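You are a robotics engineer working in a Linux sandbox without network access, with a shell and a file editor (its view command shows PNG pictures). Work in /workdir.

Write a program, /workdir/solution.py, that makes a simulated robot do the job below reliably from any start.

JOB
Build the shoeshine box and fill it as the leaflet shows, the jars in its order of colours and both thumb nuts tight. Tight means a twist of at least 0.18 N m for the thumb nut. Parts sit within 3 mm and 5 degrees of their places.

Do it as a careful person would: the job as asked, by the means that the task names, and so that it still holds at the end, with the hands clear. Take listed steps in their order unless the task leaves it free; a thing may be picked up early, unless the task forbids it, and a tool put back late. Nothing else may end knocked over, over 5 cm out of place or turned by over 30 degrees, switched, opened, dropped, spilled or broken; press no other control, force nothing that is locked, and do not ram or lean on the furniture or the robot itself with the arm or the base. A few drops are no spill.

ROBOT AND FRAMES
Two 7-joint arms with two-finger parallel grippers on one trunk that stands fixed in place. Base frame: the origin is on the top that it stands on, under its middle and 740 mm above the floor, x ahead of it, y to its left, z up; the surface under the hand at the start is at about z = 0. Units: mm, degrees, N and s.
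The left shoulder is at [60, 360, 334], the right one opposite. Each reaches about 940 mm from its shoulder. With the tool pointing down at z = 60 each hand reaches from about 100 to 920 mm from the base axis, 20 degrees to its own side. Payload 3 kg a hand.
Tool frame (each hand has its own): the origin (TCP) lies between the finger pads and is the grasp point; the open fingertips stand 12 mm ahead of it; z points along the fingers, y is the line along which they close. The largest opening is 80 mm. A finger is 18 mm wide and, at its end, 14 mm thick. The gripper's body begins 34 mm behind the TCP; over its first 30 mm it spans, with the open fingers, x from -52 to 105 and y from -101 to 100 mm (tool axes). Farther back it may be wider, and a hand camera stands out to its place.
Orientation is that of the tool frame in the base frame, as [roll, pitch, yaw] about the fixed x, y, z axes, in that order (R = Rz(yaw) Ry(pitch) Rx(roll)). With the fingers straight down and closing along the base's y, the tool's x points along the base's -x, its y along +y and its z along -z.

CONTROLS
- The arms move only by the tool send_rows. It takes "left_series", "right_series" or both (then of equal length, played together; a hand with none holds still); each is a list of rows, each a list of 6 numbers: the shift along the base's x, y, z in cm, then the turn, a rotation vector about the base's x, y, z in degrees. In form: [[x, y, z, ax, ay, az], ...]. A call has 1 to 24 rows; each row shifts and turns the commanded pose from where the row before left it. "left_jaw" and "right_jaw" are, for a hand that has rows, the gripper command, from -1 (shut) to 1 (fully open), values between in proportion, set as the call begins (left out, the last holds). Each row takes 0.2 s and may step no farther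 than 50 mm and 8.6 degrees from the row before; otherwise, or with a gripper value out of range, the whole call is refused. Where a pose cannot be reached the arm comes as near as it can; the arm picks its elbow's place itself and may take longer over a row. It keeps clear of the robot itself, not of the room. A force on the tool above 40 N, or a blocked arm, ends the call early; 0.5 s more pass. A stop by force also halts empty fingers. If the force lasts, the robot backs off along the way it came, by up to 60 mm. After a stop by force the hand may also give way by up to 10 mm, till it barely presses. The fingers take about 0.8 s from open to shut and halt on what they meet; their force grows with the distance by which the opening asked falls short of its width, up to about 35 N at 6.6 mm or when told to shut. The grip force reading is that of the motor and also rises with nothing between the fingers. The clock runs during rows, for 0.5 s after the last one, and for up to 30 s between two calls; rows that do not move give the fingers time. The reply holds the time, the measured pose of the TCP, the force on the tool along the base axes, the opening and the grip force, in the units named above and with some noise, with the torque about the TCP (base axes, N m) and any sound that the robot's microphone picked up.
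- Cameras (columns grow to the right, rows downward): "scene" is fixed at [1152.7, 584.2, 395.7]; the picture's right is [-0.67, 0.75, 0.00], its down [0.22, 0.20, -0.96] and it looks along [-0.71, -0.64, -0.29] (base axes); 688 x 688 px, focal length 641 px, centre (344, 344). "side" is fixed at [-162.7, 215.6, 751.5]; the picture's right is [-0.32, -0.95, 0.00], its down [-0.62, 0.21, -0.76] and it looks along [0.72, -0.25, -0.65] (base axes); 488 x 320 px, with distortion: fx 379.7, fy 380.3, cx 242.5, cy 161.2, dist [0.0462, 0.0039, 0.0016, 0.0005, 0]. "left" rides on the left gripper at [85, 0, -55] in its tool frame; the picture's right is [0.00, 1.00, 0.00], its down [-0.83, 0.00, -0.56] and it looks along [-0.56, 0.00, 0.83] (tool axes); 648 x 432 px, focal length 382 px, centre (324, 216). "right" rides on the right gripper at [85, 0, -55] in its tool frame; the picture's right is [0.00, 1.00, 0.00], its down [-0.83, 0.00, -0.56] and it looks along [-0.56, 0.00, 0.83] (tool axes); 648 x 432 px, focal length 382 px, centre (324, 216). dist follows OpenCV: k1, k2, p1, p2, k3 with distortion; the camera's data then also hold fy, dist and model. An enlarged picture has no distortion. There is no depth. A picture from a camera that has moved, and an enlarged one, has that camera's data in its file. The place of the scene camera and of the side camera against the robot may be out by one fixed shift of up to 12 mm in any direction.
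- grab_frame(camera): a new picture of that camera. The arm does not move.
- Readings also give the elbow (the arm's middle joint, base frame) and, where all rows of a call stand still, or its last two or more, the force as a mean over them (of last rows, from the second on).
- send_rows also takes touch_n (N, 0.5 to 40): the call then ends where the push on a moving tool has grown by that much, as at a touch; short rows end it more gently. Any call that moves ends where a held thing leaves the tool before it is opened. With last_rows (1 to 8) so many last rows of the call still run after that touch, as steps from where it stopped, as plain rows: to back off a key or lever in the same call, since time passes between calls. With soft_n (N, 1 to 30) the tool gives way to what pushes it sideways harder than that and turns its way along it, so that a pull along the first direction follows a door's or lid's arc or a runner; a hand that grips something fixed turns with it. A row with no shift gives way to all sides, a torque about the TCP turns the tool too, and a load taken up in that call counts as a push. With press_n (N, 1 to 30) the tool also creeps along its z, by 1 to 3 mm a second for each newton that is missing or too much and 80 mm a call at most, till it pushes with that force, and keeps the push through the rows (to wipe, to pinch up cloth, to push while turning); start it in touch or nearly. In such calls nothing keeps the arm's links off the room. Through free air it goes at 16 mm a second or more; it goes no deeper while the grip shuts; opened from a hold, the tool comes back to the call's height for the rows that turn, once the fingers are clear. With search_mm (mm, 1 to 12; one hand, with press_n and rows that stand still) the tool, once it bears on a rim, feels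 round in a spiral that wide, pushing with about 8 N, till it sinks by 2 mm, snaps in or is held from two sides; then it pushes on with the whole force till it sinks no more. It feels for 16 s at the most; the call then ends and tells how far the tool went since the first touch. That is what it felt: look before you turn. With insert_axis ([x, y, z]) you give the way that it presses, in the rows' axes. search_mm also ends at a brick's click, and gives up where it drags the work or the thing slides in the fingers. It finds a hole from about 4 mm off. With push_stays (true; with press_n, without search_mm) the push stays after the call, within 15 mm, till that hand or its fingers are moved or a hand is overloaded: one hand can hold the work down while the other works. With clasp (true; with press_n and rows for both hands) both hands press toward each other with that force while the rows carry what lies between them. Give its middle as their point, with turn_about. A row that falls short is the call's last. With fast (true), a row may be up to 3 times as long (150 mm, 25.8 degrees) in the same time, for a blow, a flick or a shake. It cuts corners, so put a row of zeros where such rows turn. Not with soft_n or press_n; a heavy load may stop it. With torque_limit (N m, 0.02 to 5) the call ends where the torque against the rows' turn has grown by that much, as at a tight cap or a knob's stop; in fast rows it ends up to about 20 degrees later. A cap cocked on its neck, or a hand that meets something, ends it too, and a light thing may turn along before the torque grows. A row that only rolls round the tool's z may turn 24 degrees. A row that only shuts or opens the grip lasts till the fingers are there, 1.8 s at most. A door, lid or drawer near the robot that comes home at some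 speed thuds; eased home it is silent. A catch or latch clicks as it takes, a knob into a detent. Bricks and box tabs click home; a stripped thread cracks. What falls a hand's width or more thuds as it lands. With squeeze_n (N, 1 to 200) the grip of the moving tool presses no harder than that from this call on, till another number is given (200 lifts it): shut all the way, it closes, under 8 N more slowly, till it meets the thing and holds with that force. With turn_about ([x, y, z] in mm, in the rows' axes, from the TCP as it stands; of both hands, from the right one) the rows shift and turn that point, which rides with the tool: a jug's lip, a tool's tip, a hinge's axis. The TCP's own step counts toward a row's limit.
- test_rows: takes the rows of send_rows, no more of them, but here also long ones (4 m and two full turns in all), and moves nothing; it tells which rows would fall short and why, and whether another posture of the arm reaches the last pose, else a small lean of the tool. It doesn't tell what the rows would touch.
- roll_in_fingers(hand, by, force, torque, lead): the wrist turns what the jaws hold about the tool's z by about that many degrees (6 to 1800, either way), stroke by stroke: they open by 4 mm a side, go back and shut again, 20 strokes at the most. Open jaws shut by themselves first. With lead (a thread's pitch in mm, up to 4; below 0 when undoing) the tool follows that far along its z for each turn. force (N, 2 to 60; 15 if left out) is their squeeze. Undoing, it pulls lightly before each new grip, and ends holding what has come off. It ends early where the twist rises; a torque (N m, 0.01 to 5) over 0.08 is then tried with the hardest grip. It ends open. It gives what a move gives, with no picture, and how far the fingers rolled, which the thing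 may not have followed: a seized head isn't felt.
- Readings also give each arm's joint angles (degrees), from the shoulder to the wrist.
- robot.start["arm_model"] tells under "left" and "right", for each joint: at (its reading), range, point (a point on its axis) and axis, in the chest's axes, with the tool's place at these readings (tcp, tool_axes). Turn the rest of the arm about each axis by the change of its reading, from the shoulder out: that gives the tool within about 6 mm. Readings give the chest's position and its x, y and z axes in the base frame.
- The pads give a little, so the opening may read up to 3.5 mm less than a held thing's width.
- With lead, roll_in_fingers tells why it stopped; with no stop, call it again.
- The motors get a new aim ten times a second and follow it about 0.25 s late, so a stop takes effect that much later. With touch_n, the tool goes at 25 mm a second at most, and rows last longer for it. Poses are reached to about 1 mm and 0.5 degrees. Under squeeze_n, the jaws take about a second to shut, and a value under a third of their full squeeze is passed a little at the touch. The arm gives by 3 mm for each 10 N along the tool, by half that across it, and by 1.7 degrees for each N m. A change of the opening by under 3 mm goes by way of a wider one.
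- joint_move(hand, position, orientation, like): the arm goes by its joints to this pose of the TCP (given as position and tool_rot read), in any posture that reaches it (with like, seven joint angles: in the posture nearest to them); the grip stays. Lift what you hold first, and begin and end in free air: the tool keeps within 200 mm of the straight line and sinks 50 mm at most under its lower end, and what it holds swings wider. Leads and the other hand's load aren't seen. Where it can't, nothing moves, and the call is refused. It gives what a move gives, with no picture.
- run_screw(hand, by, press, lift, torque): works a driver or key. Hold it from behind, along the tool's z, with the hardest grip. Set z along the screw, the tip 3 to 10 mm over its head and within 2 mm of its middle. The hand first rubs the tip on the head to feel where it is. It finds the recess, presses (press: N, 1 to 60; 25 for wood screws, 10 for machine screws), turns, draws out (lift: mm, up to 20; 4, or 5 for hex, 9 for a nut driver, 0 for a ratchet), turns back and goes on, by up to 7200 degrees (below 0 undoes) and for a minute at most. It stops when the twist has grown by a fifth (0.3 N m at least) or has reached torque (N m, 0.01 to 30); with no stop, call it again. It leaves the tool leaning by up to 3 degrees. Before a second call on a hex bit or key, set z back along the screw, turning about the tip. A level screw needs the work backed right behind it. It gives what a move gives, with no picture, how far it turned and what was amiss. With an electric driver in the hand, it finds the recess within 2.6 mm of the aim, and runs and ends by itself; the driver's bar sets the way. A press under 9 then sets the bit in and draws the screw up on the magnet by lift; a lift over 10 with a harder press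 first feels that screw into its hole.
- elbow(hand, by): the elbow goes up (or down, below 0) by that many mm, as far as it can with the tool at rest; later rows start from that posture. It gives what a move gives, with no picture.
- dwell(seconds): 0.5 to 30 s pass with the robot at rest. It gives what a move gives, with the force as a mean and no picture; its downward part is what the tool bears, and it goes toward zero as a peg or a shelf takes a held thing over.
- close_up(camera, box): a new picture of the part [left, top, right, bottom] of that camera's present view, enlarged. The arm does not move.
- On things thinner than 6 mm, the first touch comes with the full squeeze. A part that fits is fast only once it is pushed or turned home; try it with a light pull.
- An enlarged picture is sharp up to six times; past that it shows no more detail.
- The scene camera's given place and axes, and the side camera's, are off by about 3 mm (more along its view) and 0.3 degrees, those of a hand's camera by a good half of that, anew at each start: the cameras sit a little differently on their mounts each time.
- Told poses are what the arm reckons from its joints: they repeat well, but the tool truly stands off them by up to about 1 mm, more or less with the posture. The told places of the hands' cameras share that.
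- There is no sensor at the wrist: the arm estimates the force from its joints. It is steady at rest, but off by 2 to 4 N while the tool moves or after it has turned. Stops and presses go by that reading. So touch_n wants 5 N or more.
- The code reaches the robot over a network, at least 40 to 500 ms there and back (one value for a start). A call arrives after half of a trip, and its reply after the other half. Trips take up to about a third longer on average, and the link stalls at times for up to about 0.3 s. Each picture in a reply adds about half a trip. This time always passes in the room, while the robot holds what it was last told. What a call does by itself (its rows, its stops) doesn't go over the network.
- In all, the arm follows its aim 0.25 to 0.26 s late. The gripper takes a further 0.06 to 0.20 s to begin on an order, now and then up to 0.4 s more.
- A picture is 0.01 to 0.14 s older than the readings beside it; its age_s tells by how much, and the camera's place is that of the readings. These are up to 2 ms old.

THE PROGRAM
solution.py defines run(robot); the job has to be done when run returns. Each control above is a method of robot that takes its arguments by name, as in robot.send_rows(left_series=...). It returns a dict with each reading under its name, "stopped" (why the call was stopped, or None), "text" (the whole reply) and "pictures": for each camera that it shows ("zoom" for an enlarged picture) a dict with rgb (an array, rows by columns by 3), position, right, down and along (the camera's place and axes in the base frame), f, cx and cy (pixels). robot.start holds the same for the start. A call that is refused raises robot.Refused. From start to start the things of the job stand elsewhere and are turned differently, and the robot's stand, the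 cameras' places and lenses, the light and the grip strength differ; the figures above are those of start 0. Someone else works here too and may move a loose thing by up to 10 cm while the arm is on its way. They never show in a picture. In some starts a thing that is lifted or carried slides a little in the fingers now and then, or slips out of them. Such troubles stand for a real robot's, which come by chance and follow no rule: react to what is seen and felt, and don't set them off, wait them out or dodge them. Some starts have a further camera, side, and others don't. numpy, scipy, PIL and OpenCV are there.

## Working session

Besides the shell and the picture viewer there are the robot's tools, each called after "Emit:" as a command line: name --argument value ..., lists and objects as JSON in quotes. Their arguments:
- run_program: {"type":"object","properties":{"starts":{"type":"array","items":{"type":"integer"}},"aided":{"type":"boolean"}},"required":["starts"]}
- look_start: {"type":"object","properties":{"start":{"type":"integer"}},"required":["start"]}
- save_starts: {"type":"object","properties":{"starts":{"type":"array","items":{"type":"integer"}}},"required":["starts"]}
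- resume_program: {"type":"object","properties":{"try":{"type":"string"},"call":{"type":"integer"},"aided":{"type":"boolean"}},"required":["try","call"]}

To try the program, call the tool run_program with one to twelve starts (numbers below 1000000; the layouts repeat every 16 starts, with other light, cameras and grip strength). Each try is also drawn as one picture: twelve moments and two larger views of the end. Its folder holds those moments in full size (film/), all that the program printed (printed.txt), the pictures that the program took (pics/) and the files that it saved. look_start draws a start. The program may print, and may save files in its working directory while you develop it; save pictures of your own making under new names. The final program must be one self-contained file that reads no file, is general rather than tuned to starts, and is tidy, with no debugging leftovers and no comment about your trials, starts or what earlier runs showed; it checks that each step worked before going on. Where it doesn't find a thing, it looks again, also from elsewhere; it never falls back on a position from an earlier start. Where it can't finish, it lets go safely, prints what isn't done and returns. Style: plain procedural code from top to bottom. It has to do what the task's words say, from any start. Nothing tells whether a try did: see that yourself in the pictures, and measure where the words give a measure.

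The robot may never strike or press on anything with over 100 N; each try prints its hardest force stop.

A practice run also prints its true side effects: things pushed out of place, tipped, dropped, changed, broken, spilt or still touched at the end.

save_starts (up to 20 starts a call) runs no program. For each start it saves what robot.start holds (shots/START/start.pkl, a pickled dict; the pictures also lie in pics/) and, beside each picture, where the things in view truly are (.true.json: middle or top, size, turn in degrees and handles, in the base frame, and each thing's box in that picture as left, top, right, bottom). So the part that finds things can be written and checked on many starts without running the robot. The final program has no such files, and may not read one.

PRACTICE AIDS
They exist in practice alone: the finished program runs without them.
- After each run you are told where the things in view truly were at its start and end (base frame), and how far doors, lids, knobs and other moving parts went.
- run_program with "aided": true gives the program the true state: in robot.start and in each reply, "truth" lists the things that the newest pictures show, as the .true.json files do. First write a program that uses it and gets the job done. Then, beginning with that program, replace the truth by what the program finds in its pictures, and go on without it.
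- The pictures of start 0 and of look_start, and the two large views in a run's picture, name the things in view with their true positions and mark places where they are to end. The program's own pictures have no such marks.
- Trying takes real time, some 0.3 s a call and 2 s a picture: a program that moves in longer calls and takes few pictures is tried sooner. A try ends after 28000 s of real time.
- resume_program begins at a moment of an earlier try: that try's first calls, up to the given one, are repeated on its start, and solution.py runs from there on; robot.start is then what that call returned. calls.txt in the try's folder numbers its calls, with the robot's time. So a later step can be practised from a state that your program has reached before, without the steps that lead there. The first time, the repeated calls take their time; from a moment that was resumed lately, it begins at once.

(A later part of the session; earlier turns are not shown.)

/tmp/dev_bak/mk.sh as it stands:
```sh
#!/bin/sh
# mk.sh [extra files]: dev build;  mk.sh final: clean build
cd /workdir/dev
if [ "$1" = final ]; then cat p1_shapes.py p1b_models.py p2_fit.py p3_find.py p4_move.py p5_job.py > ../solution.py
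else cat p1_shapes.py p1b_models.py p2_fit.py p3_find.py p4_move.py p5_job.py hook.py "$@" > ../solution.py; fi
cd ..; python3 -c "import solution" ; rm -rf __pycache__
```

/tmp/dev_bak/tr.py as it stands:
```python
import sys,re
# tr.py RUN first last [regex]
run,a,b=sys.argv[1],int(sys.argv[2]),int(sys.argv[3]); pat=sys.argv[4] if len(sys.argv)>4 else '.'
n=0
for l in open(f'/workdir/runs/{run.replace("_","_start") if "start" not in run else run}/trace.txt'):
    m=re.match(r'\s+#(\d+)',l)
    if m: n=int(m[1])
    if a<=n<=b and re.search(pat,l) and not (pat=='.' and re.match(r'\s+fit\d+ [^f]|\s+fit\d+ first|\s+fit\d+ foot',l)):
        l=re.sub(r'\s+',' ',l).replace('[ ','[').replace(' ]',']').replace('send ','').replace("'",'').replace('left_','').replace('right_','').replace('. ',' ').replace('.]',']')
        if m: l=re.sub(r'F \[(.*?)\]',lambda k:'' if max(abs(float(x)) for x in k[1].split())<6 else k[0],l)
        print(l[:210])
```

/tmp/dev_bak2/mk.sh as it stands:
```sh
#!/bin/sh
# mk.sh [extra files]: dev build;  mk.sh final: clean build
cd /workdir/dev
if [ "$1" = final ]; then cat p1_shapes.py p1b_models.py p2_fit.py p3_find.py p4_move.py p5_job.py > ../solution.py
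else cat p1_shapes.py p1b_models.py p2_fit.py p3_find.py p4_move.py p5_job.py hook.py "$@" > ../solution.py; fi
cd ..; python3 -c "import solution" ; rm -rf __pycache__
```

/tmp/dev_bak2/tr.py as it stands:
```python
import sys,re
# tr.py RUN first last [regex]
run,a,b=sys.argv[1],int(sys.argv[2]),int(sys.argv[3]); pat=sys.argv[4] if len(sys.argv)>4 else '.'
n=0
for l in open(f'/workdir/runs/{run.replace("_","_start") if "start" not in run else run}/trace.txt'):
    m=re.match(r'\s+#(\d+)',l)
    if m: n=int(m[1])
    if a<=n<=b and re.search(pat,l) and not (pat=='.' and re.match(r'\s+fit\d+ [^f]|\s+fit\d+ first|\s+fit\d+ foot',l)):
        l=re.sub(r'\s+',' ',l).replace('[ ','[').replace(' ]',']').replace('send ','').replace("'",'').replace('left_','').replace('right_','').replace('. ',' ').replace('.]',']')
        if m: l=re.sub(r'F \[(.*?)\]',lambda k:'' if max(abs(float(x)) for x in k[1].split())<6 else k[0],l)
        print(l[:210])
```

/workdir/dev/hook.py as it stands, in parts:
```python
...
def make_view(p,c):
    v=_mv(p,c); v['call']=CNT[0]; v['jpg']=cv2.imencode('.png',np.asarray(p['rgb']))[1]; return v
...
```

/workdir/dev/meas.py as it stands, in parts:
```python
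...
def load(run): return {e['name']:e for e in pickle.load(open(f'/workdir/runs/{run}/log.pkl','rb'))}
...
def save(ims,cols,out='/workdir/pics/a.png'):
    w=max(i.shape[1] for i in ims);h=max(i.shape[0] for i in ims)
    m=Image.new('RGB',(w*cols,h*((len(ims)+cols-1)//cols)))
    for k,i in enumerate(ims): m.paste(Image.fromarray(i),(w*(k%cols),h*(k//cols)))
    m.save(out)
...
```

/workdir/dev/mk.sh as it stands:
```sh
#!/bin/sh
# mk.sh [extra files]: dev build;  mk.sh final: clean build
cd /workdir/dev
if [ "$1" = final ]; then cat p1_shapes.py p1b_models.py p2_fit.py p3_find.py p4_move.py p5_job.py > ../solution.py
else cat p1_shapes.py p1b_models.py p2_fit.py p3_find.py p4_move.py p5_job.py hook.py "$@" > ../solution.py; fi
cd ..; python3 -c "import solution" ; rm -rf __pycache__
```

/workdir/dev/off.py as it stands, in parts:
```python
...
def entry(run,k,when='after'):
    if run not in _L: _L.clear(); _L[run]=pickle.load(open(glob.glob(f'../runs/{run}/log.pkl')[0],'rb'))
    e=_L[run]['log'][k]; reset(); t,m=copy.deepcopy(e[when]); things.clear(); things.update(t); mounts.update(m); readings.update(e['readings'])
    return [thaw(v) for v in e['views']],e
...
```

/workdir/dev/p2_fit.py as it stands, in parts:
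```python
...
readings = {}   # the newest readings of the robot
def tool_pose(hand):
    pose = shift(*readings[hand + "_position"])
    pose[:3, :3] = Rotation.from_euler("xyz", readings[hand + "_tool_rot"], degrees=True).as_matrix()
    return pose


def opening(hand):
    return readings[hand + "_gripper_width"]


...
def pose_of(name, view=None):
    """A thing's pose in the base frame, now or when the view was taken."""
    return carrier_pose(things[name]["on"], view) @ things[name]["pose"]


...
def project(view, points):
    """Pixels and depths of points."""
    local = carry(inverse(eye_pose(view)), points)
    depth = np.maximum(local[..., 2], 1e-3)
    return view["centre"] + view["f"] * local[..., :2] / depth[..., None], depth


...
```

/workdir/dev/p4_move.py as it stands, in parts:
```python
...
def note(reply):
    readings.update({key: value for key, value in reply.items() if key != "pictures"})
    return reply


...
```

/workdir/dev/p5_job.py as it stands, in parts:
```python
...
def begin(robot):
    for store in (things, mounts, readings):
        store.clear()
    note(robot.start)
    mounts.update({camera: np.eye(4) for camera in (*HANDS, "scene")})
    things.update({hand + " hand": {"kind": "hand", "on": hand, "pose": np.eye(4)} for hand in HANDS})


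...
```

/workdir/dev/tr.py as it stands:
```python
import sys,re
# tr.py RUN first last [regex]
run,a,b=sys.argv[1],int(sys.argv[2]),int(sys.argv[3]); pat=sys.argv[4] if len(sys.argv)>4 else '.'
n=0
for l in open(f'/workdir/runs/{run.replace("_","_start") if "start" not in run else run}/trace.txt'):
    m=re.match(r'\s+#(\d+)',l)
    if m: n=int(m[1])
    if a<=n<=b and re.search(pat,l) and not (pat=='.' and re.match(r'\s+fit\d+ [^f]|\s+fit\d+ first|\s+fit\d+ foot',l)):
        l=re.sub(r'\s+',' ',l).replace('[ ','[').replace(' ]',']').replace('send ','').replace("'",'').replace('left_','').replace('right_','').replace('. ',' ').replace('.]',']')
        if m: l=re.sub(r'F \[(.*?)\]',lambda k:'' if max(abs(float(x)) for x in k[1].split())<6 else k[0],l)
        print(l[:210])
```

```bash
cd /workdir/dev; cat ../runs/019_start45/trace.txt | cut -c1-200 | sed -E 's/([0-9]\.[0-9])[0-9]([],])/\1\2/g; s/yaw //; s/\.0 / /g'
```

```text
 0 -175.8 M -0.21 -0.2 F [-0.2, -2.7, -0.0] w 40.6 nut -73 156 fr 90  
 0 -175.8 M -0.22 -0.22 F [-0.6, -2.5, -0.3] w 40.6 nut -73 156 fr 90  
 0 -175.8 M -0.22 -0.19 F [-0.1, -2.9, -0.4] w 40.6 nut -73 156 fr 90  
back 2 -173.7 M -0.15 -0.19 F [0.7, -2.1, -1.0] w 40.6 nut -73 156 fr 90  
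back 2 -171.8 M -0.15 -0.13 F [0.4, -2.2, -2.5] w 40.6 nut -73 156 fr 90  
back 4 -167.7 M -0.05 -0.06 F [0.6, -1.9, -0.5] w 40.6 nut -73 156 fr 90  
back 8 -159.6 M -0.09 -0.13 F [-0.3, 0.0, -1.0] w 40.6 nut -73 156 fr 90  
back 16 -143.8 M -0.07 -0.09 F [1.4, -0.9, -0.5] w 40.6 nut -73 156 fr 90  
back 80 -63.7 M 0.03 0.09 F [0.2, 2.0, 0.6] w 40.6 nut -73 156 fr 90  
fwd -2 -65.6 M 0.06 0.05 F [-1.3, 1.2, -0.4] w 40.6 nut -73 156 fr 90  
fwd -2 -67.6 M 0.1 0.03 F [-0.2, -0.6, -1.4] w 40.6 nut -73 156 fr 90  
fwd -4 -71.6 M 0.08 0.09 F [0.6, -0.2, 0.7] w 40.6 nut -73 156 fr 90  
fwd -8 -79.6 M -0.01 0.02 F [-0.3, 1.1, -0.7] w 40.6 nut -73 156 fr 90  
shut 0 -79.6 M 0.11 0.14 F [-0.5, 1.2, 0.6] w 25.7 nut -73 156 fr 90  
run -60 -139.6 M 0.01 0.05 F [-0.3, -4.8, -0.0] w 25.7 nut -128 156 fr 90  
run -60 160.8 M 0.27 0.26 F [-4.6, -6.4, -1.4] w 25.4 nut 176 156 fr 89  
run -60 101.3 M 0.29 0.28 F [-1.5, -4.1, -2.3] w 25.4 nut 116 156 fr 89  
open 0 101.3 M -0.3 -0.3 F [3.5, -4.6, -2.6] w 39.6 nut 116 155 fr 89  
back 190 -69.8 M 0.04 -0.03 F [-1.4, 0.1, -0.4] w 39.6 nut 116 155 fr 89  
fwd -10 -79.6 M 0.08 0.02 F [0.3, 1.6, 0.0] w 39.6 nut 116 155 fr 89  
shut 0 -79.6 M 0.02 0.01 F [-4.4, -2.3, 0.9] w 25.7 nut 116 155 fr 89  
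run -60 -139.6 M 0.06 -0.03 F [-5.6, -2.8, -0.0] w 25.7 nut 56 155 fr 89  
run -60 160.4 M -0.22 -0.29 F [-3.2, -3.5, -1.1] w 25.7 nut -4 155 fr 89  
open 0 160.4 M -0.24 -0.21 F [1.7, -0.7, -2.0] w 40.6 nut -4 155 fr 89  
back 130 -69.6 M 0.02 0.03 F [-1.3, 1.3, -0.9] w 40.6 nut -4 155 fr 89  
fwd -10 -79.5 M 0.07 -0.03 F [-0.9, 1.0, 0.0] w 40.6 nut -4 155 fr 89  
shut 0 -79.5 M -0.07 -0.01 F [-4.1, -0.3, -0.2] w 25.7 nut -4 155 fr 89  
turn -4 -83.3 M 0.02 0.01 F [-5.1, -1.6, 1.3] w 25.7 nut -8 155 fr 89  
turn -4 -87.7 M 0.05 0.04 F [-4.6, -0.9, 0.8] w 25.7 nut -13 155 fr 89  
turn -4 -91.6 M 0.09 0.05 F [-3.6, -1.2, 1.4] w 25.7 nut -17 155 fr 89  
turn -4 -95.8 M 0 -0.01 F [-2.1, -2.2, 1.7] w 25.7 nut -21 155 fr 89  
turn -4 -99.7 M 0.1 0.06 F [-1.2, -1.4, 0.6] w 25.7 nut -25 155 fr 89  
turn -4 -103.7 M -0.04 -0.02 F [-2.3, -5.0, -0.9] w 25.7 nut -29 155 fr 89  
turn -4 -107.4 M 0.06 0.03 F [-2.1, -4.2, -0.1] w 25.7 nut -32 155 fr 89  
turn -4 -111.6 M -0.05 -0.04 F [-1.9, -5.1, 0.5] w 25.7 nut -36 155 fr 89  
turn -4 -115.6 M -0.03 -0.01 F [-0.1, -1.5, -0.5] w 25.7 nut -40 155 fr 89  
turn -4 -119.3 M 0.11 0.06 F [-0.0, -0.9, -1.4] w 25.7 nut -44 155 fr 89  
turn -4 -123.4 M -0.09 -0.06 F [-0.2, -0.4, -0.6] w 25.7 nut -48 155 fr 89  
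turn -4 -127.6 M 0.14 0.06 F [-0.4, 0.6, 0.1] w 25.7 nut -52 155 fr 89  
turn -4 -131.6 M 0.1 0.02 F [-0.3, -0.7, -0.6] w 25.7 nut -56 155 fr 89  
turn -4 -135.7 M -0.05 -0.05 F [0.4, 1.1, 0.9] w 25.7 nut -60 155 fr 89  
turn -4 -139.7 M -0.04 -0.02 F [-0.0, -1.4, -0.7] w 25.7 nut -65 155 fr 89  
turn -4 -143.6 M 0.05 -0.05 F [-0.4, -3.9, -0.4] w 25.7 nut -68 155 fr 89  
turn -4 -147.6 M 0.02 -0.05 F [-0.8, -4.3, 0.1] w 25.7 nut -72 155 fr 89  
turn -4 -151.6 M 0.05 -0.01 F [-2.8, -4.0, -0.5] w 25.7 nut -76 155 fr 89  
turn -4 -155.4 M 0.02 -0.04 F [-0.5, -5.2, -1.8] w 25.7 nut -80 155 fr 89  
turn -4 -159.7 M 0.02 0.05 F [0.1, -4.3, 0.3] w 25.7 nut -84 155 fr 89  
turn -4 -163.5 M -0.05 -0.08 F [-1.4, -6.2, -1.5] w 25.7 nut -88 155 fr 89  
turn -4 -167.7 M -0.07 -0.12 F [0.4, -4.5, -1.7] w 25.7 nut -92 155 fr 89  
turn -4 -171.8 M -0.06 -0.14 F [-0.7, -4.2, 0.0] w 25.7 nut -96 155 fr 89  
turn -4 -175.5 M -0.18 -0.15 F [0.8, -2.9, -0.3] w 25.7 nut -100 155 fr 89  
turn -4 -179.5 M -0.13 -0.19 F [-1.1, -5.5, 1.6] w 25.7 nut -104 155 fr 89  
turn -4 176.4 M -0.11 -0.14 F [-1.1, -6.2, -1.1] w 25.7 nut -108 155 fr 89  
turn -4 172.5 M -0.07 -0.18 F [-1.8, -6.3, 0.7] w 25.7 nut -112 155 fr 89  
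turn -4 168.3 M -0.11 -0.2 F [-0.9, -5.2, 0.2] w 25.7 nut -116 155 fr 89  
turn -4 164.3 M -0.16 -0.13 F [-1.4, -5.9, -0.1] w 25.7 nut -120 155 fr 89  
turn -4 160.4 M -0.2 -0.25 F [-0.5, -6.5, 2.8] w 25.7 nut -124 155 fr 89  
turn -4 156.3 M -0.05 -0.19 F [-2.2, -7.6, 0.2] w 25.7 nut -128 155 fr 89  
turn -4 152.4 M -0.16 -0.23 F [-1.5, -6.5, 0.0] w 25.7 nut -131 155 fr 89  
turn -4 148.5 M 0.02 -0.05 F [-3.1, -6.5, 0.2] w 25.7 nut -135 155 fr 89  
turn -4 144.5 M -0.06 -0.23 F [-4.8, -7.7, -0.6] w 25.7 nut -139 155 fr 89  
turn -4 140.6 M -0.18 -0.21 F [-1.7, -8.0, 0.8] w 25.7 nut -142 155 fr 88  
turn -4 136.3 M -0.06 -0.25 F [-4.1, -6.0, 0.3] w 25.7 nut -146 155 fr 89  
turn -4 132.6 M -0.17 -0.3 F [-0.9, -8.1, -0.9] w 25.7 nut -150 155 fr 89  
turn -4 128.4 M -0.13 -0.26 F [-5.0, -6.4, -0.9] w 25.7 nut -154 155 fr 89  
turn -4 124.3 M -0.11 -0.32 F [-0.5, -6.7, -0.6] w 25.7 nut -158 155 fr 89  
turn -4 120.5 M -0.11 -0.27 F [-3.3, -6.0, -1.5] w 25.7 nut -162 155 fr 88  
turn -4 116.5 M 0 -0.23 F [-3.5, -5.9, -0.4] w 25.7 nut -166 155 fr 89  
turn -4 112.6 M -0.28 -0.22 F [-1.9, -9.4, -1.5] w 25.7 nut -170 155 fr 89  
turn -4 108.5 M -0.2 -0.32 F [-3.0, -6.2, -1.4] w 25.7 nut -174 155 fr 89  
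turn -4 104.3 M -0.15 -0.23 F [-1.7, -6.0, -1.9] w 25.7 nut -178 155 fr 89  
turn -4 100.5 M -0.1 -0.26 F [-2.1, -3.5, -0.5] w 25.7 nut 178 155 fr 89  
 0 100.5 M -0.22 -0.3 F [-2.1, -2.8, -1.0] w 25.7 nut 178 155 fr 89  
 0 100.4 M -0.19 -0.28 F [-1.0, -3.5, -1.9] w 25.7 nut 178 155 fr 89  
 0 100.5 M -0.23 -0.35 F [1.6, -4.3, -3.1] w 25.7 nut 177 155 fr 89  
open 0 100.5 M -0.27 -0.27 F [4.2, -3.1, -2.1] w 40.6 nut 178 155 fr 89  
 0 100.5 M -0.26 -0.27 F [3.1, -3.0, -2.1] w 40.6 nut 178 155 fr 89  
```

```bash
cd /workdir/dev; sed -n 27,36p ../runs/019_start45/calls.txt | cut -c1-200; cat > x1.py <<'EOF'
def experiment(robot):
    begin(robot); h='right'; R=robot.r
    R.grab_frame(camera='right')
    def step(a,n=1,**o):
        r=note(R.send_rows(right_series=[[0,0,0,0,0,a/n]]*n,**o))
        ex=[l for l in r['text'].split('\n') if not l.startswith(('left_','right_','chest','time'))]
        if ex: print(ex)
        return r
    def read():
        rs=[note(R.dwell(seconds=0.5)) for _ in range(3)]; r=rs[-1]
        T={t['name']:t for t in r['truth']}
        return np.mean([r['right_moment'][2] for r in rs]),T['thumb nut']['yaw'],T['thumb nut']['centre'][2],T['shine box frame']['yaw']
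    step(100,5)
    for k in range(14):
        step(40,3); step(-10,1); step(0,2,right_jaw=-1); a=read(); m0=step(-30,3)['right_moment'][2]; b=read(); w=opening(h); step(0,2,right_jaw=0); c=read()
        print(k,'shut %.2f at once %.2f turned %.2f open %.2f twist %.2f'%(a[0],m0,b[0],c[0],b[0]-c[0]),'nut',a[1],b[1],c[1],'z',b[2],c[2],'frame',c[3],'w',w)
EOF
./mk.sh x1.py
```

```text
27 46.0 s send_rows
28 46.2 s grab_frame
29 46.5 s close_up
30 46.8 s close_up
31 49.9 s test_rows
32 53.4 s send_rows
33 54.3 s send_rows
34 54.5 s grab_frame
35 54.8 s test_rows
36 55.7 s send_rows
```

Emit:
resume_program --try "017_start45" --call 476 --aided true

```text
start 45: the program ran to its end; ended at 1408 s after 198 calls; force stops 1, the hardest at 40 N; side effects: sb bar is still touched; picture: runs/020_start45/film.png
truly, at the start (base frame, mm): shine box frame middle [500.0, -93.0, 81.0], turned 90.0 degrees; side panel middle [500.0, -403.0, 34.0], turned 90.0 degrees; end panel middle [412.0, -403.0, 70.0], turned 90.0 degrees; dauber middle [388.0, 277.0, 61.0], turned -94.0 degrees; side panel middle [456.0, -403.0, 34.0], turned 90.0 degrees; end panel middle [368.0, -403.0, 70.0], turned 90.0 degrees; dauber middle [391.0, 331.0, 61.0], turned -94.0 degrees; jar holder middle [636.0, 206.0, 17.0], turned 86.0 degrees; brush holder middle [550.0, 212.0, 17.0], turned 86.0 degrees; black shoe cream jar middle [467.0, 217.0, 33.0], turned -94.0 degrees; red shoe cream jar middle [473.0, 301.0, 33.0], turned -94.0 degrees; blue shoe cream jar middle [462.0, 132.0, 33.0], turned -94.0 degrees; buffing brush middle [381.0, 162.0, 29.0], turned 87.0 degrees; top bar middle [560.0, -403.0, 23.0], turned 90.0 degrees; footrest middle [637.0, -448.0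, 28.0], turned 90.0 degrees; thumb nut middle [637.0, -341.0, 16.0], turned -90.0 degrees
truly, at the end (base frame, mm): shine box frame middle [500.0, -93.0, 81.0], turned 90.0 degrees; side panel middle [575.0, -93.0, 39.0], turned 90.0 degrees; end panel middle [501.0, 36.0, 75.0], turned 0.0 degrees; dauber middle [465.0, -8.0, 66.0], turned -138.0 degrees; side panel middle [425.0, -92.0, 39.0], turned 90.0 degrees; end panel middle [499.0, -222.0, 75.0], turned 0.0 degrees; dauber middle [463.0, -178.0, 66.0], turned 161.0 degrees; jar holder middle [536.0, -94.0, 22.0], turned 90.0 degrees; brush holder middle [464.0, -93.0, 22.0], turned 89.0 degrees; black shoe cream jar middle [535.0, -162.0, 38.0], turned -105.0 degrees; red shoe cream jar middle [536.0, -93.0, 38.0], turned -33.0 degrees; blue shoe cream jar middle [536.0, -25.0, 38.0], turned -94.0 degrees; buffing brush middle [464.0, -92.0, 34.0], turned 89.0 degrees; top bar middle [501.0, -93.0, 142.0], turned 89.0 degrees; footrest middle [637.0, -448.0, 28.0], turned 90.0 degrees; thumb nut middle [500.0, -205.0, 155.0], turned -119.0 degrees
last: []
```

```bash
cd /workdir/dev; cat ../runs/020_start45/trace.txt | cut -c1-200 | sed -E 's/\.0 / /g' | uniq | head -60
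```

```text
["right joints allow a turn about the tool's z of: [200.0, -120.0]"]
["right joints allow a turn about the tool's z of: [240.0, -80.0]"]
["right joints allow a turn about the tool's z of: [230.0, -90.0]"]
["right joints allow a turn about the tool's z of: [200.0, -120.0]"]
["right joints allow a turn about the tool's z of: [200.0, -120.0]", 'stops so far: 1, the hardest at 40 N', 'stopped in row 1 (right hand): the force on the tool passed its limit at 40 N (the reading
0 shut 0.04 at once 0.00 turned -0.05 open 0.01 twist -0.07 nut -73 -103 -103 z 156 156 frame 90 w 26.1
["right joints allow a turn about the tool's z of: [240.0, -80.0]", 'stops so far: 1, the hardest at 40 N']
["right joints allow a turn about the tool's z of: [230.0, -90.0]", 'stops so far: 1, the hardest at 40 N']
["right joints allow a turn about the tool's z of: [200.0, -120.0]", 'stops so far: 1, the hardest at 40 N']
1 shut 0.06 at once 0.09 turned 0.08 open 0.11 twist -0.03 nut -103 -133 -133 z 156 156 frame 90 w 26.1
["right joints allow a turn about the tool's z of: [240.0, -80.0]", 'stops so far: 1, the hardest at 40 N']
["right joints allow a turn about the tool's z of: [230.0, -90.0]", 'stops so far: 1, the hardest at 40 N']
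["right joints allow a turn about the tool's z of: [200.0, -120.0]", 'stops so far: 1, the hardest at 40 N']
2 shut 0.02 at once 0.13 turned 0.03 open -0.05 twist 0.08 nut -133 -163 -163 z 156 156 frame 90 w 26.1
["right joints allow a turn about the tool's z of: [240.0, -80.0]", 'stops so far: 1, the hardest at 40 N']
["right joints allow a turn about the tool's z of: [230.0, -90.0]", 'stops so far: 1, the hardest at 40 N']
["right joints allow a turn about the tool's z of: [200.0, -120.0]", 'stops so far: 1, the hardest at 40 N']
3 shut -0.02 at once 0.27 turned 0.07 open -0.09 twist 0.16 nut -163 167 167 z 156 156 frame 90 w 26.1
["right joints allow a turn about the tool's z of: [240.0, -80.0]", 'stops so far: 1, the hardest at 40 N']
["right joints allow a turn about the tool's z of: [230.0, -90.0]", 'stops so far: 1, the hardest at 40 N']
["right joints allow a turn about the tool's z of: [200.0, -120.0]", 'stops so far: 1, the hardest at 40 N']
4 shut 0.00 at once 0.55 turned 0.44 open -0.12 twist 0.56 nut 167 138 138 z 156 156 frame 90 w 26.1
["right joints allow a turn about the tool's z of: [240.0, -80.0]", 'stops so far: 1, the hardest at 40 N']
["right joints allow a turn about the tool's z of: [230.0, -90.0]", 'stops so far: 1, the hardest at 40 N']
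["right joints allow a turn about the tool's z of: [200.0, -120.0]", 'stops so far: 1, the hardest at 40 N']
5 shut 0.06 at once 0.18 turned 0.15 open 0.00 twist 0.15 nut 138 108 108 z 155 155 frame 90 w 26.1
["right joints allow a turn about the tool's z of: [240.0, -80.0]", 'stops so far: 1, the hardest at 40 N']
["right joints allow a turn about the tool's z of: [230.0, -90.0]", 'stops so far: 1, the hardest at 40 N']
["right joints allow a turn about the tool's z of: [200.0, -120.0]", 'stops so far: 1, the hardest at 40 N']
6 shut 0.08 at once 0.06 turned -0.00 open 0.00 twist -0.00 nut 108 79 79 z 155 155 frame 90 w 26.1
["right joints allow a turn about the tool's z of: [240.0, -80.0]", 'stops so far: 1, the hardest at 40 N']
["right joints allow a turn about the tool's z of: [230.0, -90.0]", 'stops so far: 1, the hardest at 40 N']
["right joints allow a turn about the tool's z of: [200.0, -120.0]", 'stops so far: 1, the hardest at 40 N']
7 shut 0.08 at once 0.05 turned 0.02 open 0.01 twist 0.01 nut 79 49 49 z 155 155 frame 90 w 26.1
["right joints allow a turn about the tool's z of: [240.0, -80.0]", 'stops so far: 1, the hardest at 40 N']
["right joints allow a turn about the tool's z of: [230.0, -90.0]", 'stops so far: 1, the hardest at 40 N']
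["right joints allow a turn about the tool's z of: [200.0, -120.0]", 'stops so far: 1, the hardest at 40 N']
8 shut -0.04 at once 0.20 turned 0.11 open 0.13 twist -0.01 nut 49 19 19 z 155 155 frame 90 w 26.1
["right joints allow a turn about the tool's z of: [240.0, -80.0]", 'stops so far: 1, the hardest at 40 N']
["right joints allow a turn about the tool's z of: [230.0, -90.0]", 'stops so far: 1, the hardest at 40 N']
["right joints allow a turn about the tool's z of: [200.0, -120.0]", 'stops so far: 1, the hardest at 40 N']
9 shut 0.02 at once 0.11 turned 0.04 open 0.01 twist 0.03 nut 19 -11 -11 z 155 155 frame 90 w 26.1
["right joints allow a turn about the tool's z of: [240.0, -80.0]", 'stops so far: 1, the hardest at 40 N']
["right joints allow a turn about the tool's z of: [230.0, -90.0]", 'stops so far: 1, the hardest at 40 N']
["right joints allow a turn about the tool's z of: [200.0, -120.0]", 'stops so far: 1, the hardest at 40 N']
10 shut -0.03 at once 0.11 turned 0.08 open 0.07 twist 0.01 nut -11 -41 -41 z 155 155 frame 90 w 26.1
["right joints allow a turn about the tool's z of: [240.0, -80.0]", 'stops so far: 1, the hardest at 40 N']
["right joints allow a turn about the tool's z of: [230.0, -90.0]", 'stops so far: 1, the hardest at 40 N']
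["right joints allow a turn about the tool's z of: [200.0, -120.0]", 'stops so far: 1, the hardest at 40 N']
11 shut 0.00 at once 0.03 turned 0.00 open 0.01 twist -0.01 nut -41 -70 -70 z 155 155 frame 90 w 26.1
["right joints allow a turn about the tool's z of: [240.0, -80.0]", 'stops so far: 1, the hardest at 40 N']
["right joints allow a turn about the tool's z of: [230.0, -90.0]", 'stops so far: 1, the hardest at 40 N']
["right joints allow a turn about the tool's z of: [200.0, -120.0]", 'stops so far: 1, the hardest at 40 N']
12 shut 0.11 at once 0.07 turned 0.14 open 0.24 twist -0.10 nut -70 -100 -100 z 155 155 frame 90 w 26.1
["right joints allow a turn about the tool's z of: [240.0, -80.0]", 'stops so far: 1, the hardest at 40 N']
["right joints allow a turn about the tool's z of: [230.0, -90.0]", 'stops so far: 1, the hardest at 40 N']
["right joints allow a turn about the tool's z of: [200.0, -120.0]", 'stops so far: 1, the hardest at 40 N']
13 shut 0.11 at once 0.38 turned 0.09 open 0.04 twist 0.05 nut -100 -119 -119 z 155 155 frame 90 w 25.7
```

```bash
cd /workdir/dev; sed -E 's/"right joints allow[^"]*",? ?//; s/.stops so far[^N]*N.,? ?//' ../runs/020_start45/trace.txt | grep -v '^\[\]' | grep -v '^[0-9]' | cut -c1-700; grep -h -o -E '(sound|heard|micro)[^#]*' ../runs/01[4-7]*/trace.txt | cut -c1-100 | sort | uniq -c; grep -o -h -i 'crack.*' ../runs/*/trace.txt | head -3
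```

```text
['stopped in row 1 (right hand): the force on the tool passed its limit at 40 N (the readings are from after the stop); the commanded pose is now the measured one']
      1 heard: thud
```

```bash
cd /workdir/dev; cat > x1.py <<'EOF'
def experiment(robot):
    begin(robot); h='right'; R=robot.r
    r=R.grab_frame(camera='scene'); v=make_view(r['pictures']['scene'],'scene')
    print([t for t in r['truth'] if 'nut' in t['name']])
    c=project(v,tool_pose(h)[:3,3])[0].round().astype(int); box=[int(x) for x in (*(c-57),*(c+58))]
    def step(a,n=1,z=0,**o):
        r=note(R.send_rows(right_series=[[0,0,z/n/10,0,0,a/n]]*n,**o))
        ex=[l[:90] for l in r['text'].split('\n') if not l.startswith(('left_','right','chest','time','stops so'))]
        if ex: print(ex)
        return r
    def nut():
        r=R.close_up(camera='scene',box=box); IM.append(r['pictures']['zoom']['rgb'])
        return [(t['yaw'],t['centre'][2]) for t in r['truth'] if 'nut' in t['name'] and abs(t['centre'][1]-tool_pose(h)[1,3])<9 or 'frame' in t['name']]
    IM=[]
    step((300-readings['right_tool_rot'][2])%360,12,z=164.5-tool_pose(h)[2,3])
    for k in range(25):
        step(0,2,right_jaw=-1); ms=[step(-20,2)['right_moment'][2] for _ in range(3)]; w=opening(h); F=readings['right_ft_force']; c=step(0,2,right_jaw=-0.1)['right_moment'][2]
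        print(k,ms,'open',c,'w',w,np.round(F),nut()); step(60,3)
    np.save('ims.npy',np.array(IM))
EOF
./mk.sh x1.py
```

```text
(no output)
```

Emit:
resume_program --try "017_start43" --call 456 --aided true

```text
start 43: the program ran to its end; ended at 1373 s after 177 calls; force stops 0; side effects: none; picture: runs/021_start43/film.png
truly, at the start (base frame, mm): shine box frame middle [482.0, -84.0, 81.0], turned 89.0 degrees; side panel middle [500.0, -403.0, 34.0], turned 90.0 degrees; end panel middle [412.0, -403.0, 70.0], turned 90.0 degrees; dauber middle [377.0, 272.0, 61.0], turned -90.0 degrees; side panel middle [456.0, -403.0, 34.0], turned 90.0 degrees; end panel middle [368.0, -403.0, 70.0], turned 90.0 degrees; dauber middle [378.0, 327.0, 61.0], turned -90.0 degrees; jar holder middle [629.0, 215.0, 17.0], turned 90.0 degrees; brush holder middle [543.0, 216.0, 17.0], turned 90.0 degrees; black shoe cream jar middle [460.0, 216.0, 33.0], turned -90.0 degrees; red shoe cream jar middle [461.0, 301.0, 33.0], turned -90.0 degrees; blue shoe cream jar middle [459.0, 131.0, 33.0], turned -90.0 degrees; buffing brush middle [377.0, 157.0, 29.0], turned 90.0 degrees; top bar middle [560.0, -403.0, 23.0], turned 90.0 degrees; footrest middle [637.0, -448.0, 28.0], turned 90.0 degrees; thumb nut middle [637.0, -341.0, 16.0], turned -90.0 degrees
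truly, at the end (base frame, mm): shine box frame middle [484.0, -85.0, 81.0], turned 89.0 degrees; side panel middle [559.0, -87.0, 39.0], turned 89.0 degrees; end panel middle [487.0, 44.0, 75.0], turned -1.0 degrees; dauber middle [450.0, 1.0, 66.0], turned -137.0 degrees; side panel middle [409.0, -84.0, 39.0], turned 89.0 degrees; end panel middle [481.0, -214.0, 75.0], turned -1.0 degrees; dauber middle [447.0, -169.0, 66.0], turned 164.0 degrees; jar holder middle [520.0, -86.0, 22.0], turned 89.0 degrees; brush holder middle [448.0, -84.0, 22.0], turned 89.0 degrees; black shoe cream jar middle [518.0, -155.0, 38.0], turned -105.0 degrees; red shoe cream jar middle [520.0, -87.0, 38.0], turned -31.0 degrees; blue shoe cream jar middle [522.0, -18.0, 38.0], turned -62.0 degrees; buffing brush middle [448.0, -85.0, 34.0], turned 88.0 degrees; top bar middle [483.0, -86.0, 142.0], turned 89.0 degrees; footrest middle [637.0, -448.0, 28.0], turned 90.0 degrees; thumb nut middle [481.0, -197.0, 155.0], turned -166.0 degrees
last: []
```

```bash
cd /workdir/dev; cat ../runs/021_start43/trace.txt | cut -c1-500 | sed -E 's/\.0([,)])/\1/g' | head -40
```

```text
[{'name': 'thumb nut', 'centre': [481, -196, 158.0], 'size': [27, 27, 14.0], 'yaw': -93, 'tilt': 0, 'foot_top_z': [151, 165.0]}]
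0 [-0.1, -0.11, -0.18] open -0.17 w 26.2 [ 0. -1. -0.] [(89, 81), (-153, 158)]
1 [-0.21, -0.22, -0.21] open -0.13 w 25.9 [-2. -1.  0.] [(89, 81), (147, 158)]
2 [-0.21, -0.22, -0.09] open -0.05 w 25.9 [ 2. -0. -4.] [(89, 81), (87, 157)]
3 [-0.1, -0.03, -0.14] open -0.15 w 25.9 [-0.  1. -1.] [(89, 81), (27, 157)]
4 [-0.16, -0.09, -0.04] open -0.02 w 25.9 [1. 1. 0.] [(89, 81), (-33, 157)]
5 [-0.11, -0.18, -0.05] open -0.07 w 25.9 [ 2.  1. -2.] [(89, 81), (-94, 157)]
6 [-0.12, -0.12, -0.07] open 0.0 w 25.9 [ 0.  0. -0.] [(89, 81), (-154, 157)]
7 [-0.09, -0.14, -0.02] open 0.01 w 25.9 [ 2.  0. -4.] [(89, 81), (146, 157)]
8 [0, -0.1, -0.1] open -0.07 w 25.9 [-0.  1. -1.] [(89, 81), (86, 156)]
9 [-0.04, -0.15, 0.0] open 0.01 w 25.9 [1. 0. 1.] [(89, 81), (26, 156)]
10 [-0.02, -0.05, -0.07] open -0.01 w 25.9 [ 3.  0. -4.] [(89, 81), (-34, 156)]
11 [-0.16, -0.15, -0.09] open -0.05 w 25.9 [1. 1. 0.] [(89, 81), (-95, 156)]
12 [-0.08, -0.07, -0.01] open -0.05 w 25.9 [ 3. -1. -3.] [(89, 81), (-154, 156)]
13 [-0.03, -0.04, -0.08] open -0.04 w 25.9 [ 2.  1. -1.] [(89, 81), (146, 156)]
14 [-0.2, -0.14, -0.1] open -0.1 w 25.9 [ 1.  0. -0.] [(89, 81), (86, 155)]
15 [-0.23, -0.07, -0.12] open -0.09 w 25.9 [ 1.  0. -1.] [(89, 81), (26, 155)]
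16 [-0.13, -0.03, -0.02] open -0.03 w 25.9 [ 1.  0. -1.] [(89, 81), (-34, 155)]
17 [-0.14, -0.25, -0.1] open -0.07 w 25.9 [2. 0. 0.] [(89, 81), (-94, 155)]
18 [-0.14, 0, 0.28] open -0.11 w 25.9 [ 3. -1.  0.] [(89, 81), (-152, 155)]
19 [0.15, 0.16, 0.26] open 0.02 w 25.4 [ 4.  2. -0.] [(89, 81), (-163, 155)]
20 [-0.1, 0.17, 0.23] open -0.11 w 25.4 [ 1. -1. -1.] [(89, 81), (-164, 155)]
21 [-0.06, 0.1, 0.09] open -0.05 w 25.4 [ 2.  1. -0.] [(89, 81), (-165, 155)]
22 [0.14, 0.2, -0.04] open -0.13 w 25.4 [ 2. -1.  0.] [(89, 81), (-165, 155)]
23 [-0.04, 0.25, 0.3] open 0.04 w 25.4 [ 2. -0.  0.] [(89, 81), (-166, 155)]
24 [0.07, 0.39, 0.17] open -0.05 w 25.4 [ 1. -1. -1.] [(89, 81), (-166, 155)]
```

```bash
cd /workdir/dev; python3 tr.py 017_45 405 426 'send|sits|best' | cut -c1-150; python3 tr.py 017_45 476 490 'best' | cut -c1-100; python3 tr.py 017_43 458 470 'best' | cut -c1-100; ls ../runs/020_start45/film ../runs/020_start45/pics ../runs/018_start45/pics| tr '\n' ' '
```

```text
 #405 733s r6 [501.4 -73.8 175.7] [-180 -19.7 -90.4]  w 43.6 E-256 
 best250 top bar on right L=0.93 d[0.1 0 0.3 0 0.1 -0] at [501 -94 167] lean 0 
 #408 738s r1 [501.9 -73 172.1] [-179.5 -19.8 -90.6]  w 43.6 E-254 
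 #409 739s r1 [501.9 -73.5 172.4] [-179.8 -20.3 -90]  w 43.6 E-254 
 #410 740s r1 [502 -73.5 172.5] [-179.8 -20.2 -90]  w 43.6 E-254 
 #411 741s r1 [501.1 -72.8 172.6] [-179.5 -19.7 -90.1]  w 43.6 E-255 
 #412 742s r1 [502.2 -73.5 171.8] [-179.6 -19.7 -90.6]  w 43.6 E-254 
 #413 744s r7 {touch_n: 10} [501.8 -74 160] [-179.5 -19.7 -90.6]  w 43.6 E-251 
 best254 top bar on right L=0.91 d[-0.2 0 -0.4 -0 -0.1 0.1] at [502 -94 151] lean 0 
 #416 751s r10 {touch_n: 10} [502 -73.6 150.2] [-179.8 -19.6 -90.4]  w 43.6 E-247 stopped in row 8 (right hand) touch 
 #417 752s r4 [502.3 -73.7 153.5] [-179.8 -19.5 -90.4]  w 43.6 E-249 
 #418 758s r24 {touch_n: 10} [501.5 -74.3 149.3] [180 -19.9 -90.4]  w 43.6 E-247 
 #419 760s r5 {touch_n: 10} [501.8 -74 144.8] [-179.9 -20.3 -90.5]  w 43.6 E-245 stopped in row 5 (right hand) touch 
 #420 761s r2 {jaw: 0.45} [501.8 -74.1 144.8] [-179.7 -19.8 -90.5]  w 57.8 E-246 
 #421 763s r6 [501 -74 189.7] [-179.7 -19.8 -90.5]  w 57.8 E-261 
 #422 765s r5 [456.6 -73.6 189.3] [-179.6 -19.8 -90.5]  w 57.8 E-275 
 best258 top bar on frame L=0.79 d[-0.5 0.1 -0.7 0.2 0.5 0.1] at [502 -93 136] lean 0 
 > sits(top bar)=True[0.4 -0.1 -0.1 -0 0 -0.2] 
 #425 770s r9 {jaw: -0.05} [598.4 -278.1 189.3] [179.6 0 -105.5]  w 37.6 E-325 
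 best294 second nut on frame L=0.72 d[0.1 0.2 -5 0.2 -0.1 -0.5] at [500 -205 149] lean 0 
 best296 footrest on None L=0.76 d[-0.5 0.1 0.3 -0 0 -0] at [637 -448 12] lean 0 
 best297 footrest on None L=0.87 d[-0.5 -0.4 0.2 0 0.1 -0.1] at [637 -448 12] lean 0 
 best288 second nut on frame L=0.72 d[0.2 0.2 -6.2 0 0 0.9] at [481 -196 147] lean 0 
 best290 footrest on None L=0.83 d[-0.1 0.1 -0.7 -0 -0.2 -0.1] at [637 -448 11] lean 0 
../runs/018_start45/pics: 532_right.json 532_right.png 535_right.json 535_right.png 538_right.json 538_right.png 541_right.json 541_right.png  ../runs/020_start45/film: 00_1095s.png 01_1095s.png 02_1165s.png 03_1165s.png 04_1227s.png 05_1227s.png 06_1293s.png 07_1293s.png 08_1361s.png 09_1361s.png 10_1408s.png 11_1408s.png  ../runs/020_start45/pics: 533_right.json 533_right.png 
```

```bash
cd /workdir/dev; export OMP_NUM_THREADS=1; cat > /tmp/v.py <<'EOF'
exec(open('/workdir/dev/off.py').read())
ims=[]
for k in (532,535,538):
    im=np.array(Image.open(f'../runs/018_start45/pics/{k}_right.png').convert('RGB'))[312:432,234:414]
    ims.append(cv2.resize(im,(540,360),interpolation=cv2.INTER_CUBIC))
for run,k in (('017_start45',294),('017_start43',288)):
    V,e=entry(run,k); v=V[1]; c=project(v,pose_of('second nut')[:3,3])[0].astype(int)
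    im=cv2.imdecode(v['jpg'],1)[max(c[1]-45,0):c[1]+45,c[0]-67:c[0]+68]
    ims.append(cv2.resize((255*(im/im.max())**.7).astype(np.uint8),(540,360),interpolation=cv2.INTER_CUBIC))
I=np.load('../runs/021_start43/ims.npy'); ims.append(I[-1][200:560,74:614])
Image.fromarray(np.vstack([np.hstack(ims[:3]),np.hstack(ims[3:])])).save('/workdir/pics/a.png')
EOF
python3 /tmp/v.py
```

```text
(no output)
```

View /workdir/pics/a.png

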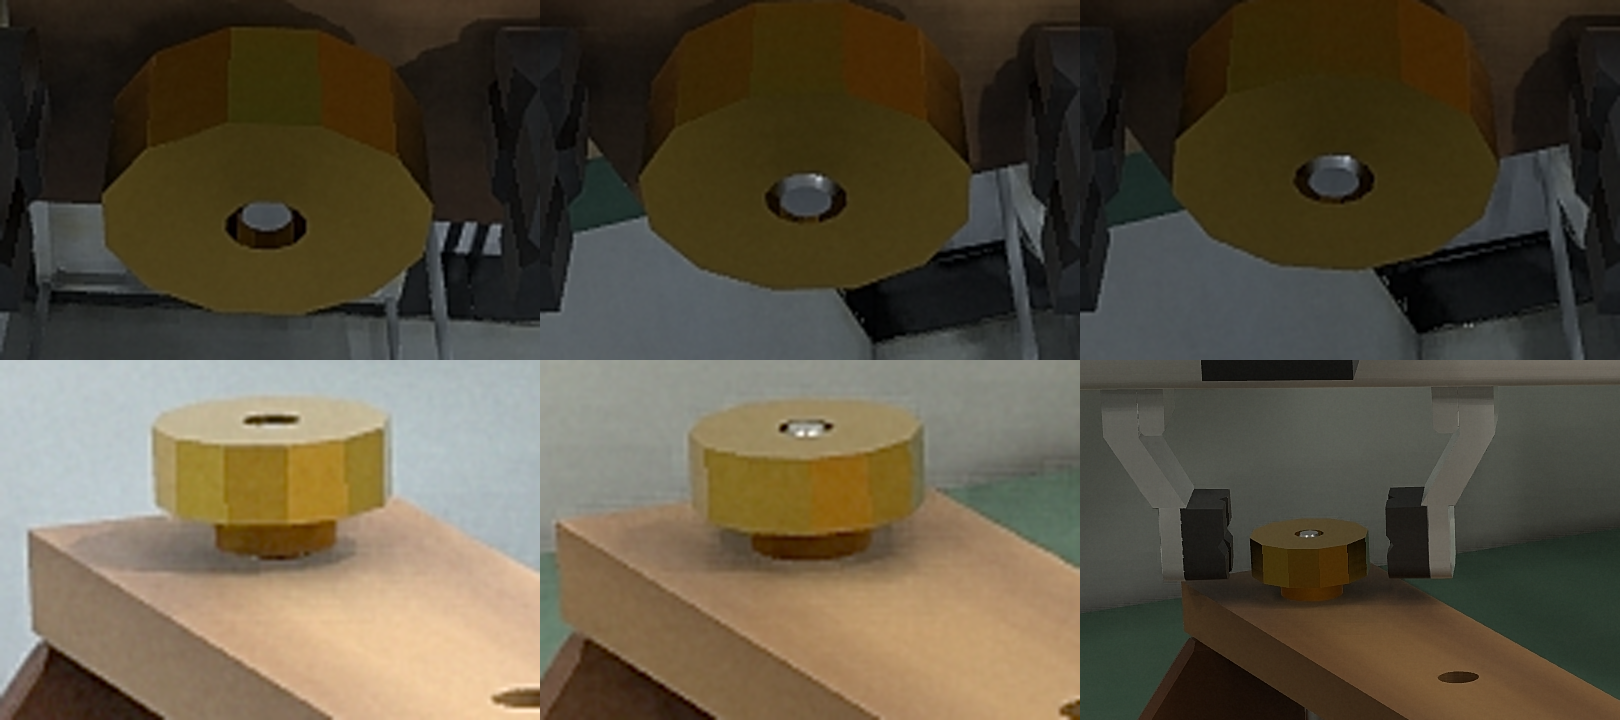

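```bash
cd /workdir/dev; cat > x1.py <<'EOF'
def experiment(robot):
    begin(robot); h='right'; R=robot.r
    r=R.grab_frame(camera='scene')
    def step(a,n=1,z=0,**o):
        r=note(R.send_rows(right_series=[[0,0,z/n/10,0,0,a/n]]*n,**o))
        ex=[l[:90] for l in r['text'].split('\n') if not l.startswith(('left_','right','chest','time','stops so'))]
        if ex: print(ex)
        return r['right_moment'][2]
    def nut():
        return [(t['yaw'],t['centre'][2]) for t in readings['truth'] if 'nut' in t['name'] or 'frame' in t['name']]
    step((300-readings['right_tool_rot'][2])%360,12,z=164.5-tool_pose(h)[2,3])
    for k in range(6):
        step(0,2,right_jaw=-1); step(-180,9,z=-0.5); step(0,2,right_jaw=-0.1); step(180,8)
    print(nut(),readings['right_position'])
    step(0,2,right_jaw=-1)
    for k in range(30):
        m=step(-5); m2=note(R.dwell(seconds=0.5))['right_moment'][2]
        print(round(readings['right_tool_rot'][2]),m,m2,opening(h),np.round(readings['right_ft_force']),nut())
    print('open',step(0,2,right_jaw=-0.1)); step(0,2,right_jaw=-1)
    for k in range(15):
        m=step(10); print(round(readings['right_tool_rot'][2]),m,opening(h),nut())
    print('open',step(0,2,right_jaw=-0.1))
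EOF
./mk.sh x1.py
```

```text
(no output)
```

Emit:
resume_program --try "017_start43" --call 456 --aided true

```text
start 43: the program ran to its end; ended at 1291 s after 105 calls; force stops 0; side effects: sb bar is still touched; picture: runs/022_start43/film.png
truly, at the start (base frame, mm): shine box frame middle [482.0, -84.0, 81.0], turned 89.0 degrees; side panel middle [500.0, -403.0, 34.0], turned 90.0 degrees; end panel middle [412.0, -403.0, 70.0], turned 90.0 degrees; dauber middle [377.0, 272.0, 61.0], turned -90.0 degrees; side panel middle [456.0, -403.0, 34.0], turned 90.0 degrees; end panel middle [368.0, -403.0, 70.0], turned 90.0 degrees; dauber middle [378.0, 327.0, 61.0], turned -90.0 degrees; jar holder middle [629.0, 215.0, 17.0], turned 90.0 degrees; brush holder middle [543.0, 216.0, 17.0], turned 90.0 degrees; black shoe cream jar middle [460.0, 216.0, 33.0], turned -90.0 degrees; red shoe cream jar middle [461.0, 301.0, 33.0], turned -90.0 degrees; blue shoe cream jar middle [459.0, 131.0, 33.0], turned -90.0 degrees; buffing brush middle [377.0, 157.0, 29.0], turned 90.0 degrees; top bar middle [560.0, -403.0, 23.0], turned 90.0 degrees; footrest middle [637.0, -448.0, 28.0], turned 90.0 degrees; thumb nut middle [637.0, -341.0, 16.0], turned -90.0 degrees
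truly, at the end (base frame, mm): shine box frame middle [484.0, -89.0, 81.0], turned 89.0 degrees; side panel middle [559.0, -90.0, 39.0], turned 89.0 degrees; end panel middle [485.0, 41.0, 75.0], turned -1.0 degrees; dauber middle [449.0, -3.0, 66.0], turned -137.0 degrees; side panel middle [409.0, -88.0, 39.0], turned 89.0 degrees; end panel middle [482.0, -218.0, 75.0], turned 0.0 degrees; dauber middle [447.0, -173.0, 66.0], turned 164.0 degrees; jar holder middle [520.0, -90.0, 22.0], turned 89.0 degrees; brush holder middle [448.0, -88.0, 22.0], turned 89.0 degrees; black shoe cream jar middle [518.0, -158.0, 38.0], turned -104.0 degrees; red shoe cream jar middle [520.0, -90.0, 38.0], turned -31.0 degrees; blue shoe cream jar middle [521.0, -21.0, 38.0], turned -62.0 degrees; buffing brush middle [448.0, -88.0, 34.0], turned 89.0 degrees; top bar middle [483.0, -89.0, 142.0], turned 89.0 degrees; footrest middle [637.0, -448.0, 28.0], turned 90.0 degrees; thumb nut middle [482.0, -201.0, 155.0], turned -138.0 degrees
last: []
```

```bash
cd /workdir/dev; cat ../runs/022_start43/trace.txt | cut -c1-200 | sed -E 's/\.0([,)])/\1/g; s/, 81//; s/[][(),]//g; s/\. / /g; s/ +/ /g' | head -60
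```

```text
89 -99 155 481.3 -196.1 159.9
-64 -0.09 -0.08 25.7 -4 2 4 89 -104 155
-69 0.02 -0.02 25.7 -4 2 4 89 -109 155
-74 -0.05 0.01 25.7 -4 2 3 89 -114 155
-79 0.04 0.03 25.7 -4 2 3 89 -119 155
-84 0.06 0.04 25.7 -4 2 3 89 -124 155
-89 -0.04 -0.03 25.7 -0 1 3 89 -129 155
-94 -0.01 0.04 25.7 -4 3 4 89 -134 155
-100 -0.02 -0.07 25.7 -4 2 3 89 -140 155
-105 0.03 0.04 25.6 -4 -1 10 89 -147 155
-110 0.09 0.11 25.6 -1 2 1 89 -152 155
-115 0.0 0.0 25.6 -3 1 1 89 -157 155
-120 0.01 0.02 25.6 -6 -1 3 89 -162 155
-125 0.18 0.04 25.6 -3 2 0 89 -167 155
-130 0.13 0.1 25.6 -3 -1 0 89 -172 155
-135 0.12 0.08 25.6 -3 -2 2 89 -177 155
-140 0.07 0.02 25.6 -2 -4 1 89 178 155
-145 0.11 0.1 25.6 -3 -2 3 89 173 155
-150 0.19 0.07 25.6 2 -0 0 89 168 155
-155 0.13 0.07 25.6 -3 -1 2 88 163 155
-160 0.08 0.01 25.6 -2 -2 1 88 158 155
-165 0.08 -0.13 25.6 -0 -2 1 89 153 155
-170 0.15 -0.02 25.6 0 -1 0 88 148 155
-175 0.2 0.11 25.6 0 -4 -1 88 143 155
-180 0.23 0.17 25.6 -2 -4 0 88 138 155
175 0.37 0.14 25.6 0 -4 -0 88 134 155
170 0.28 0.17 25.6 0 -4 -1 88 129 155
165 0.27 0.1 25.6 2 -4 -1 88 124 155
160 0.19 0.13 25.6 1 -6 1 88 119 155
155 0.44 0.27 25.6 2 -6 -1 88 114 155
150 0.34 0.12 25.6 2 -6 -1 88 109 155
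open 0.09
159 -0.38 25.7 88 109 155
170 -0.12 26.0 88 113 155
180 -0.03 26.2 88 121 155
-170 -0.11 26.0 88 126 155
-160 -0.21 25.6 88 126 155
-150 -0.13 25.6 88 133 155
-140 -0.14 25.6 88 142 155
-130 -0.15 25.6 88 152 155
-120 -0.12 25.6 89 162 155
-110 -0.19 25.6 89 172 155
-100 -0.31 25.6 89 -178 155
-90 -0.24 25.6 89 -168 155
-80 -0.42 25.6 89 -158 155
-70 -0.18 25.6 89 -148 155
-60 -0.3 25.6 89 -138 155
open -0.16
```

```bash
cd /workdir/dev; python3 - <<'EOF'
s=open('x1.py').read()
i=s.index("    step(0,2,right_jaw=-1)\n    for k in range(30)")
s=s[:i]+'''    step(0,1,z=161.8-tool_pose(h)[2,3])
    for k in range(33):
        step(0,2,right_jaw=-1); w0=opening(h); m=step(-10,3); w=opening(h); o=step(0,2,right_jaw=-0.1); o2=note(R.dwell(seconds=0.5))['right_moment'][2]
        print(round(m-(o+o2)/2,2),w0,w,nut(),round(readings['right_position'][2],1))
        if k%3==2: step(30,2)
'''
s=s.replace("step(-180,9,z=-0.5)","step(-180,9,z=-0.3)")
open('x1.py','w').write(s)
EOF
./mk.sh x1.py
```

```text
(no output)
```

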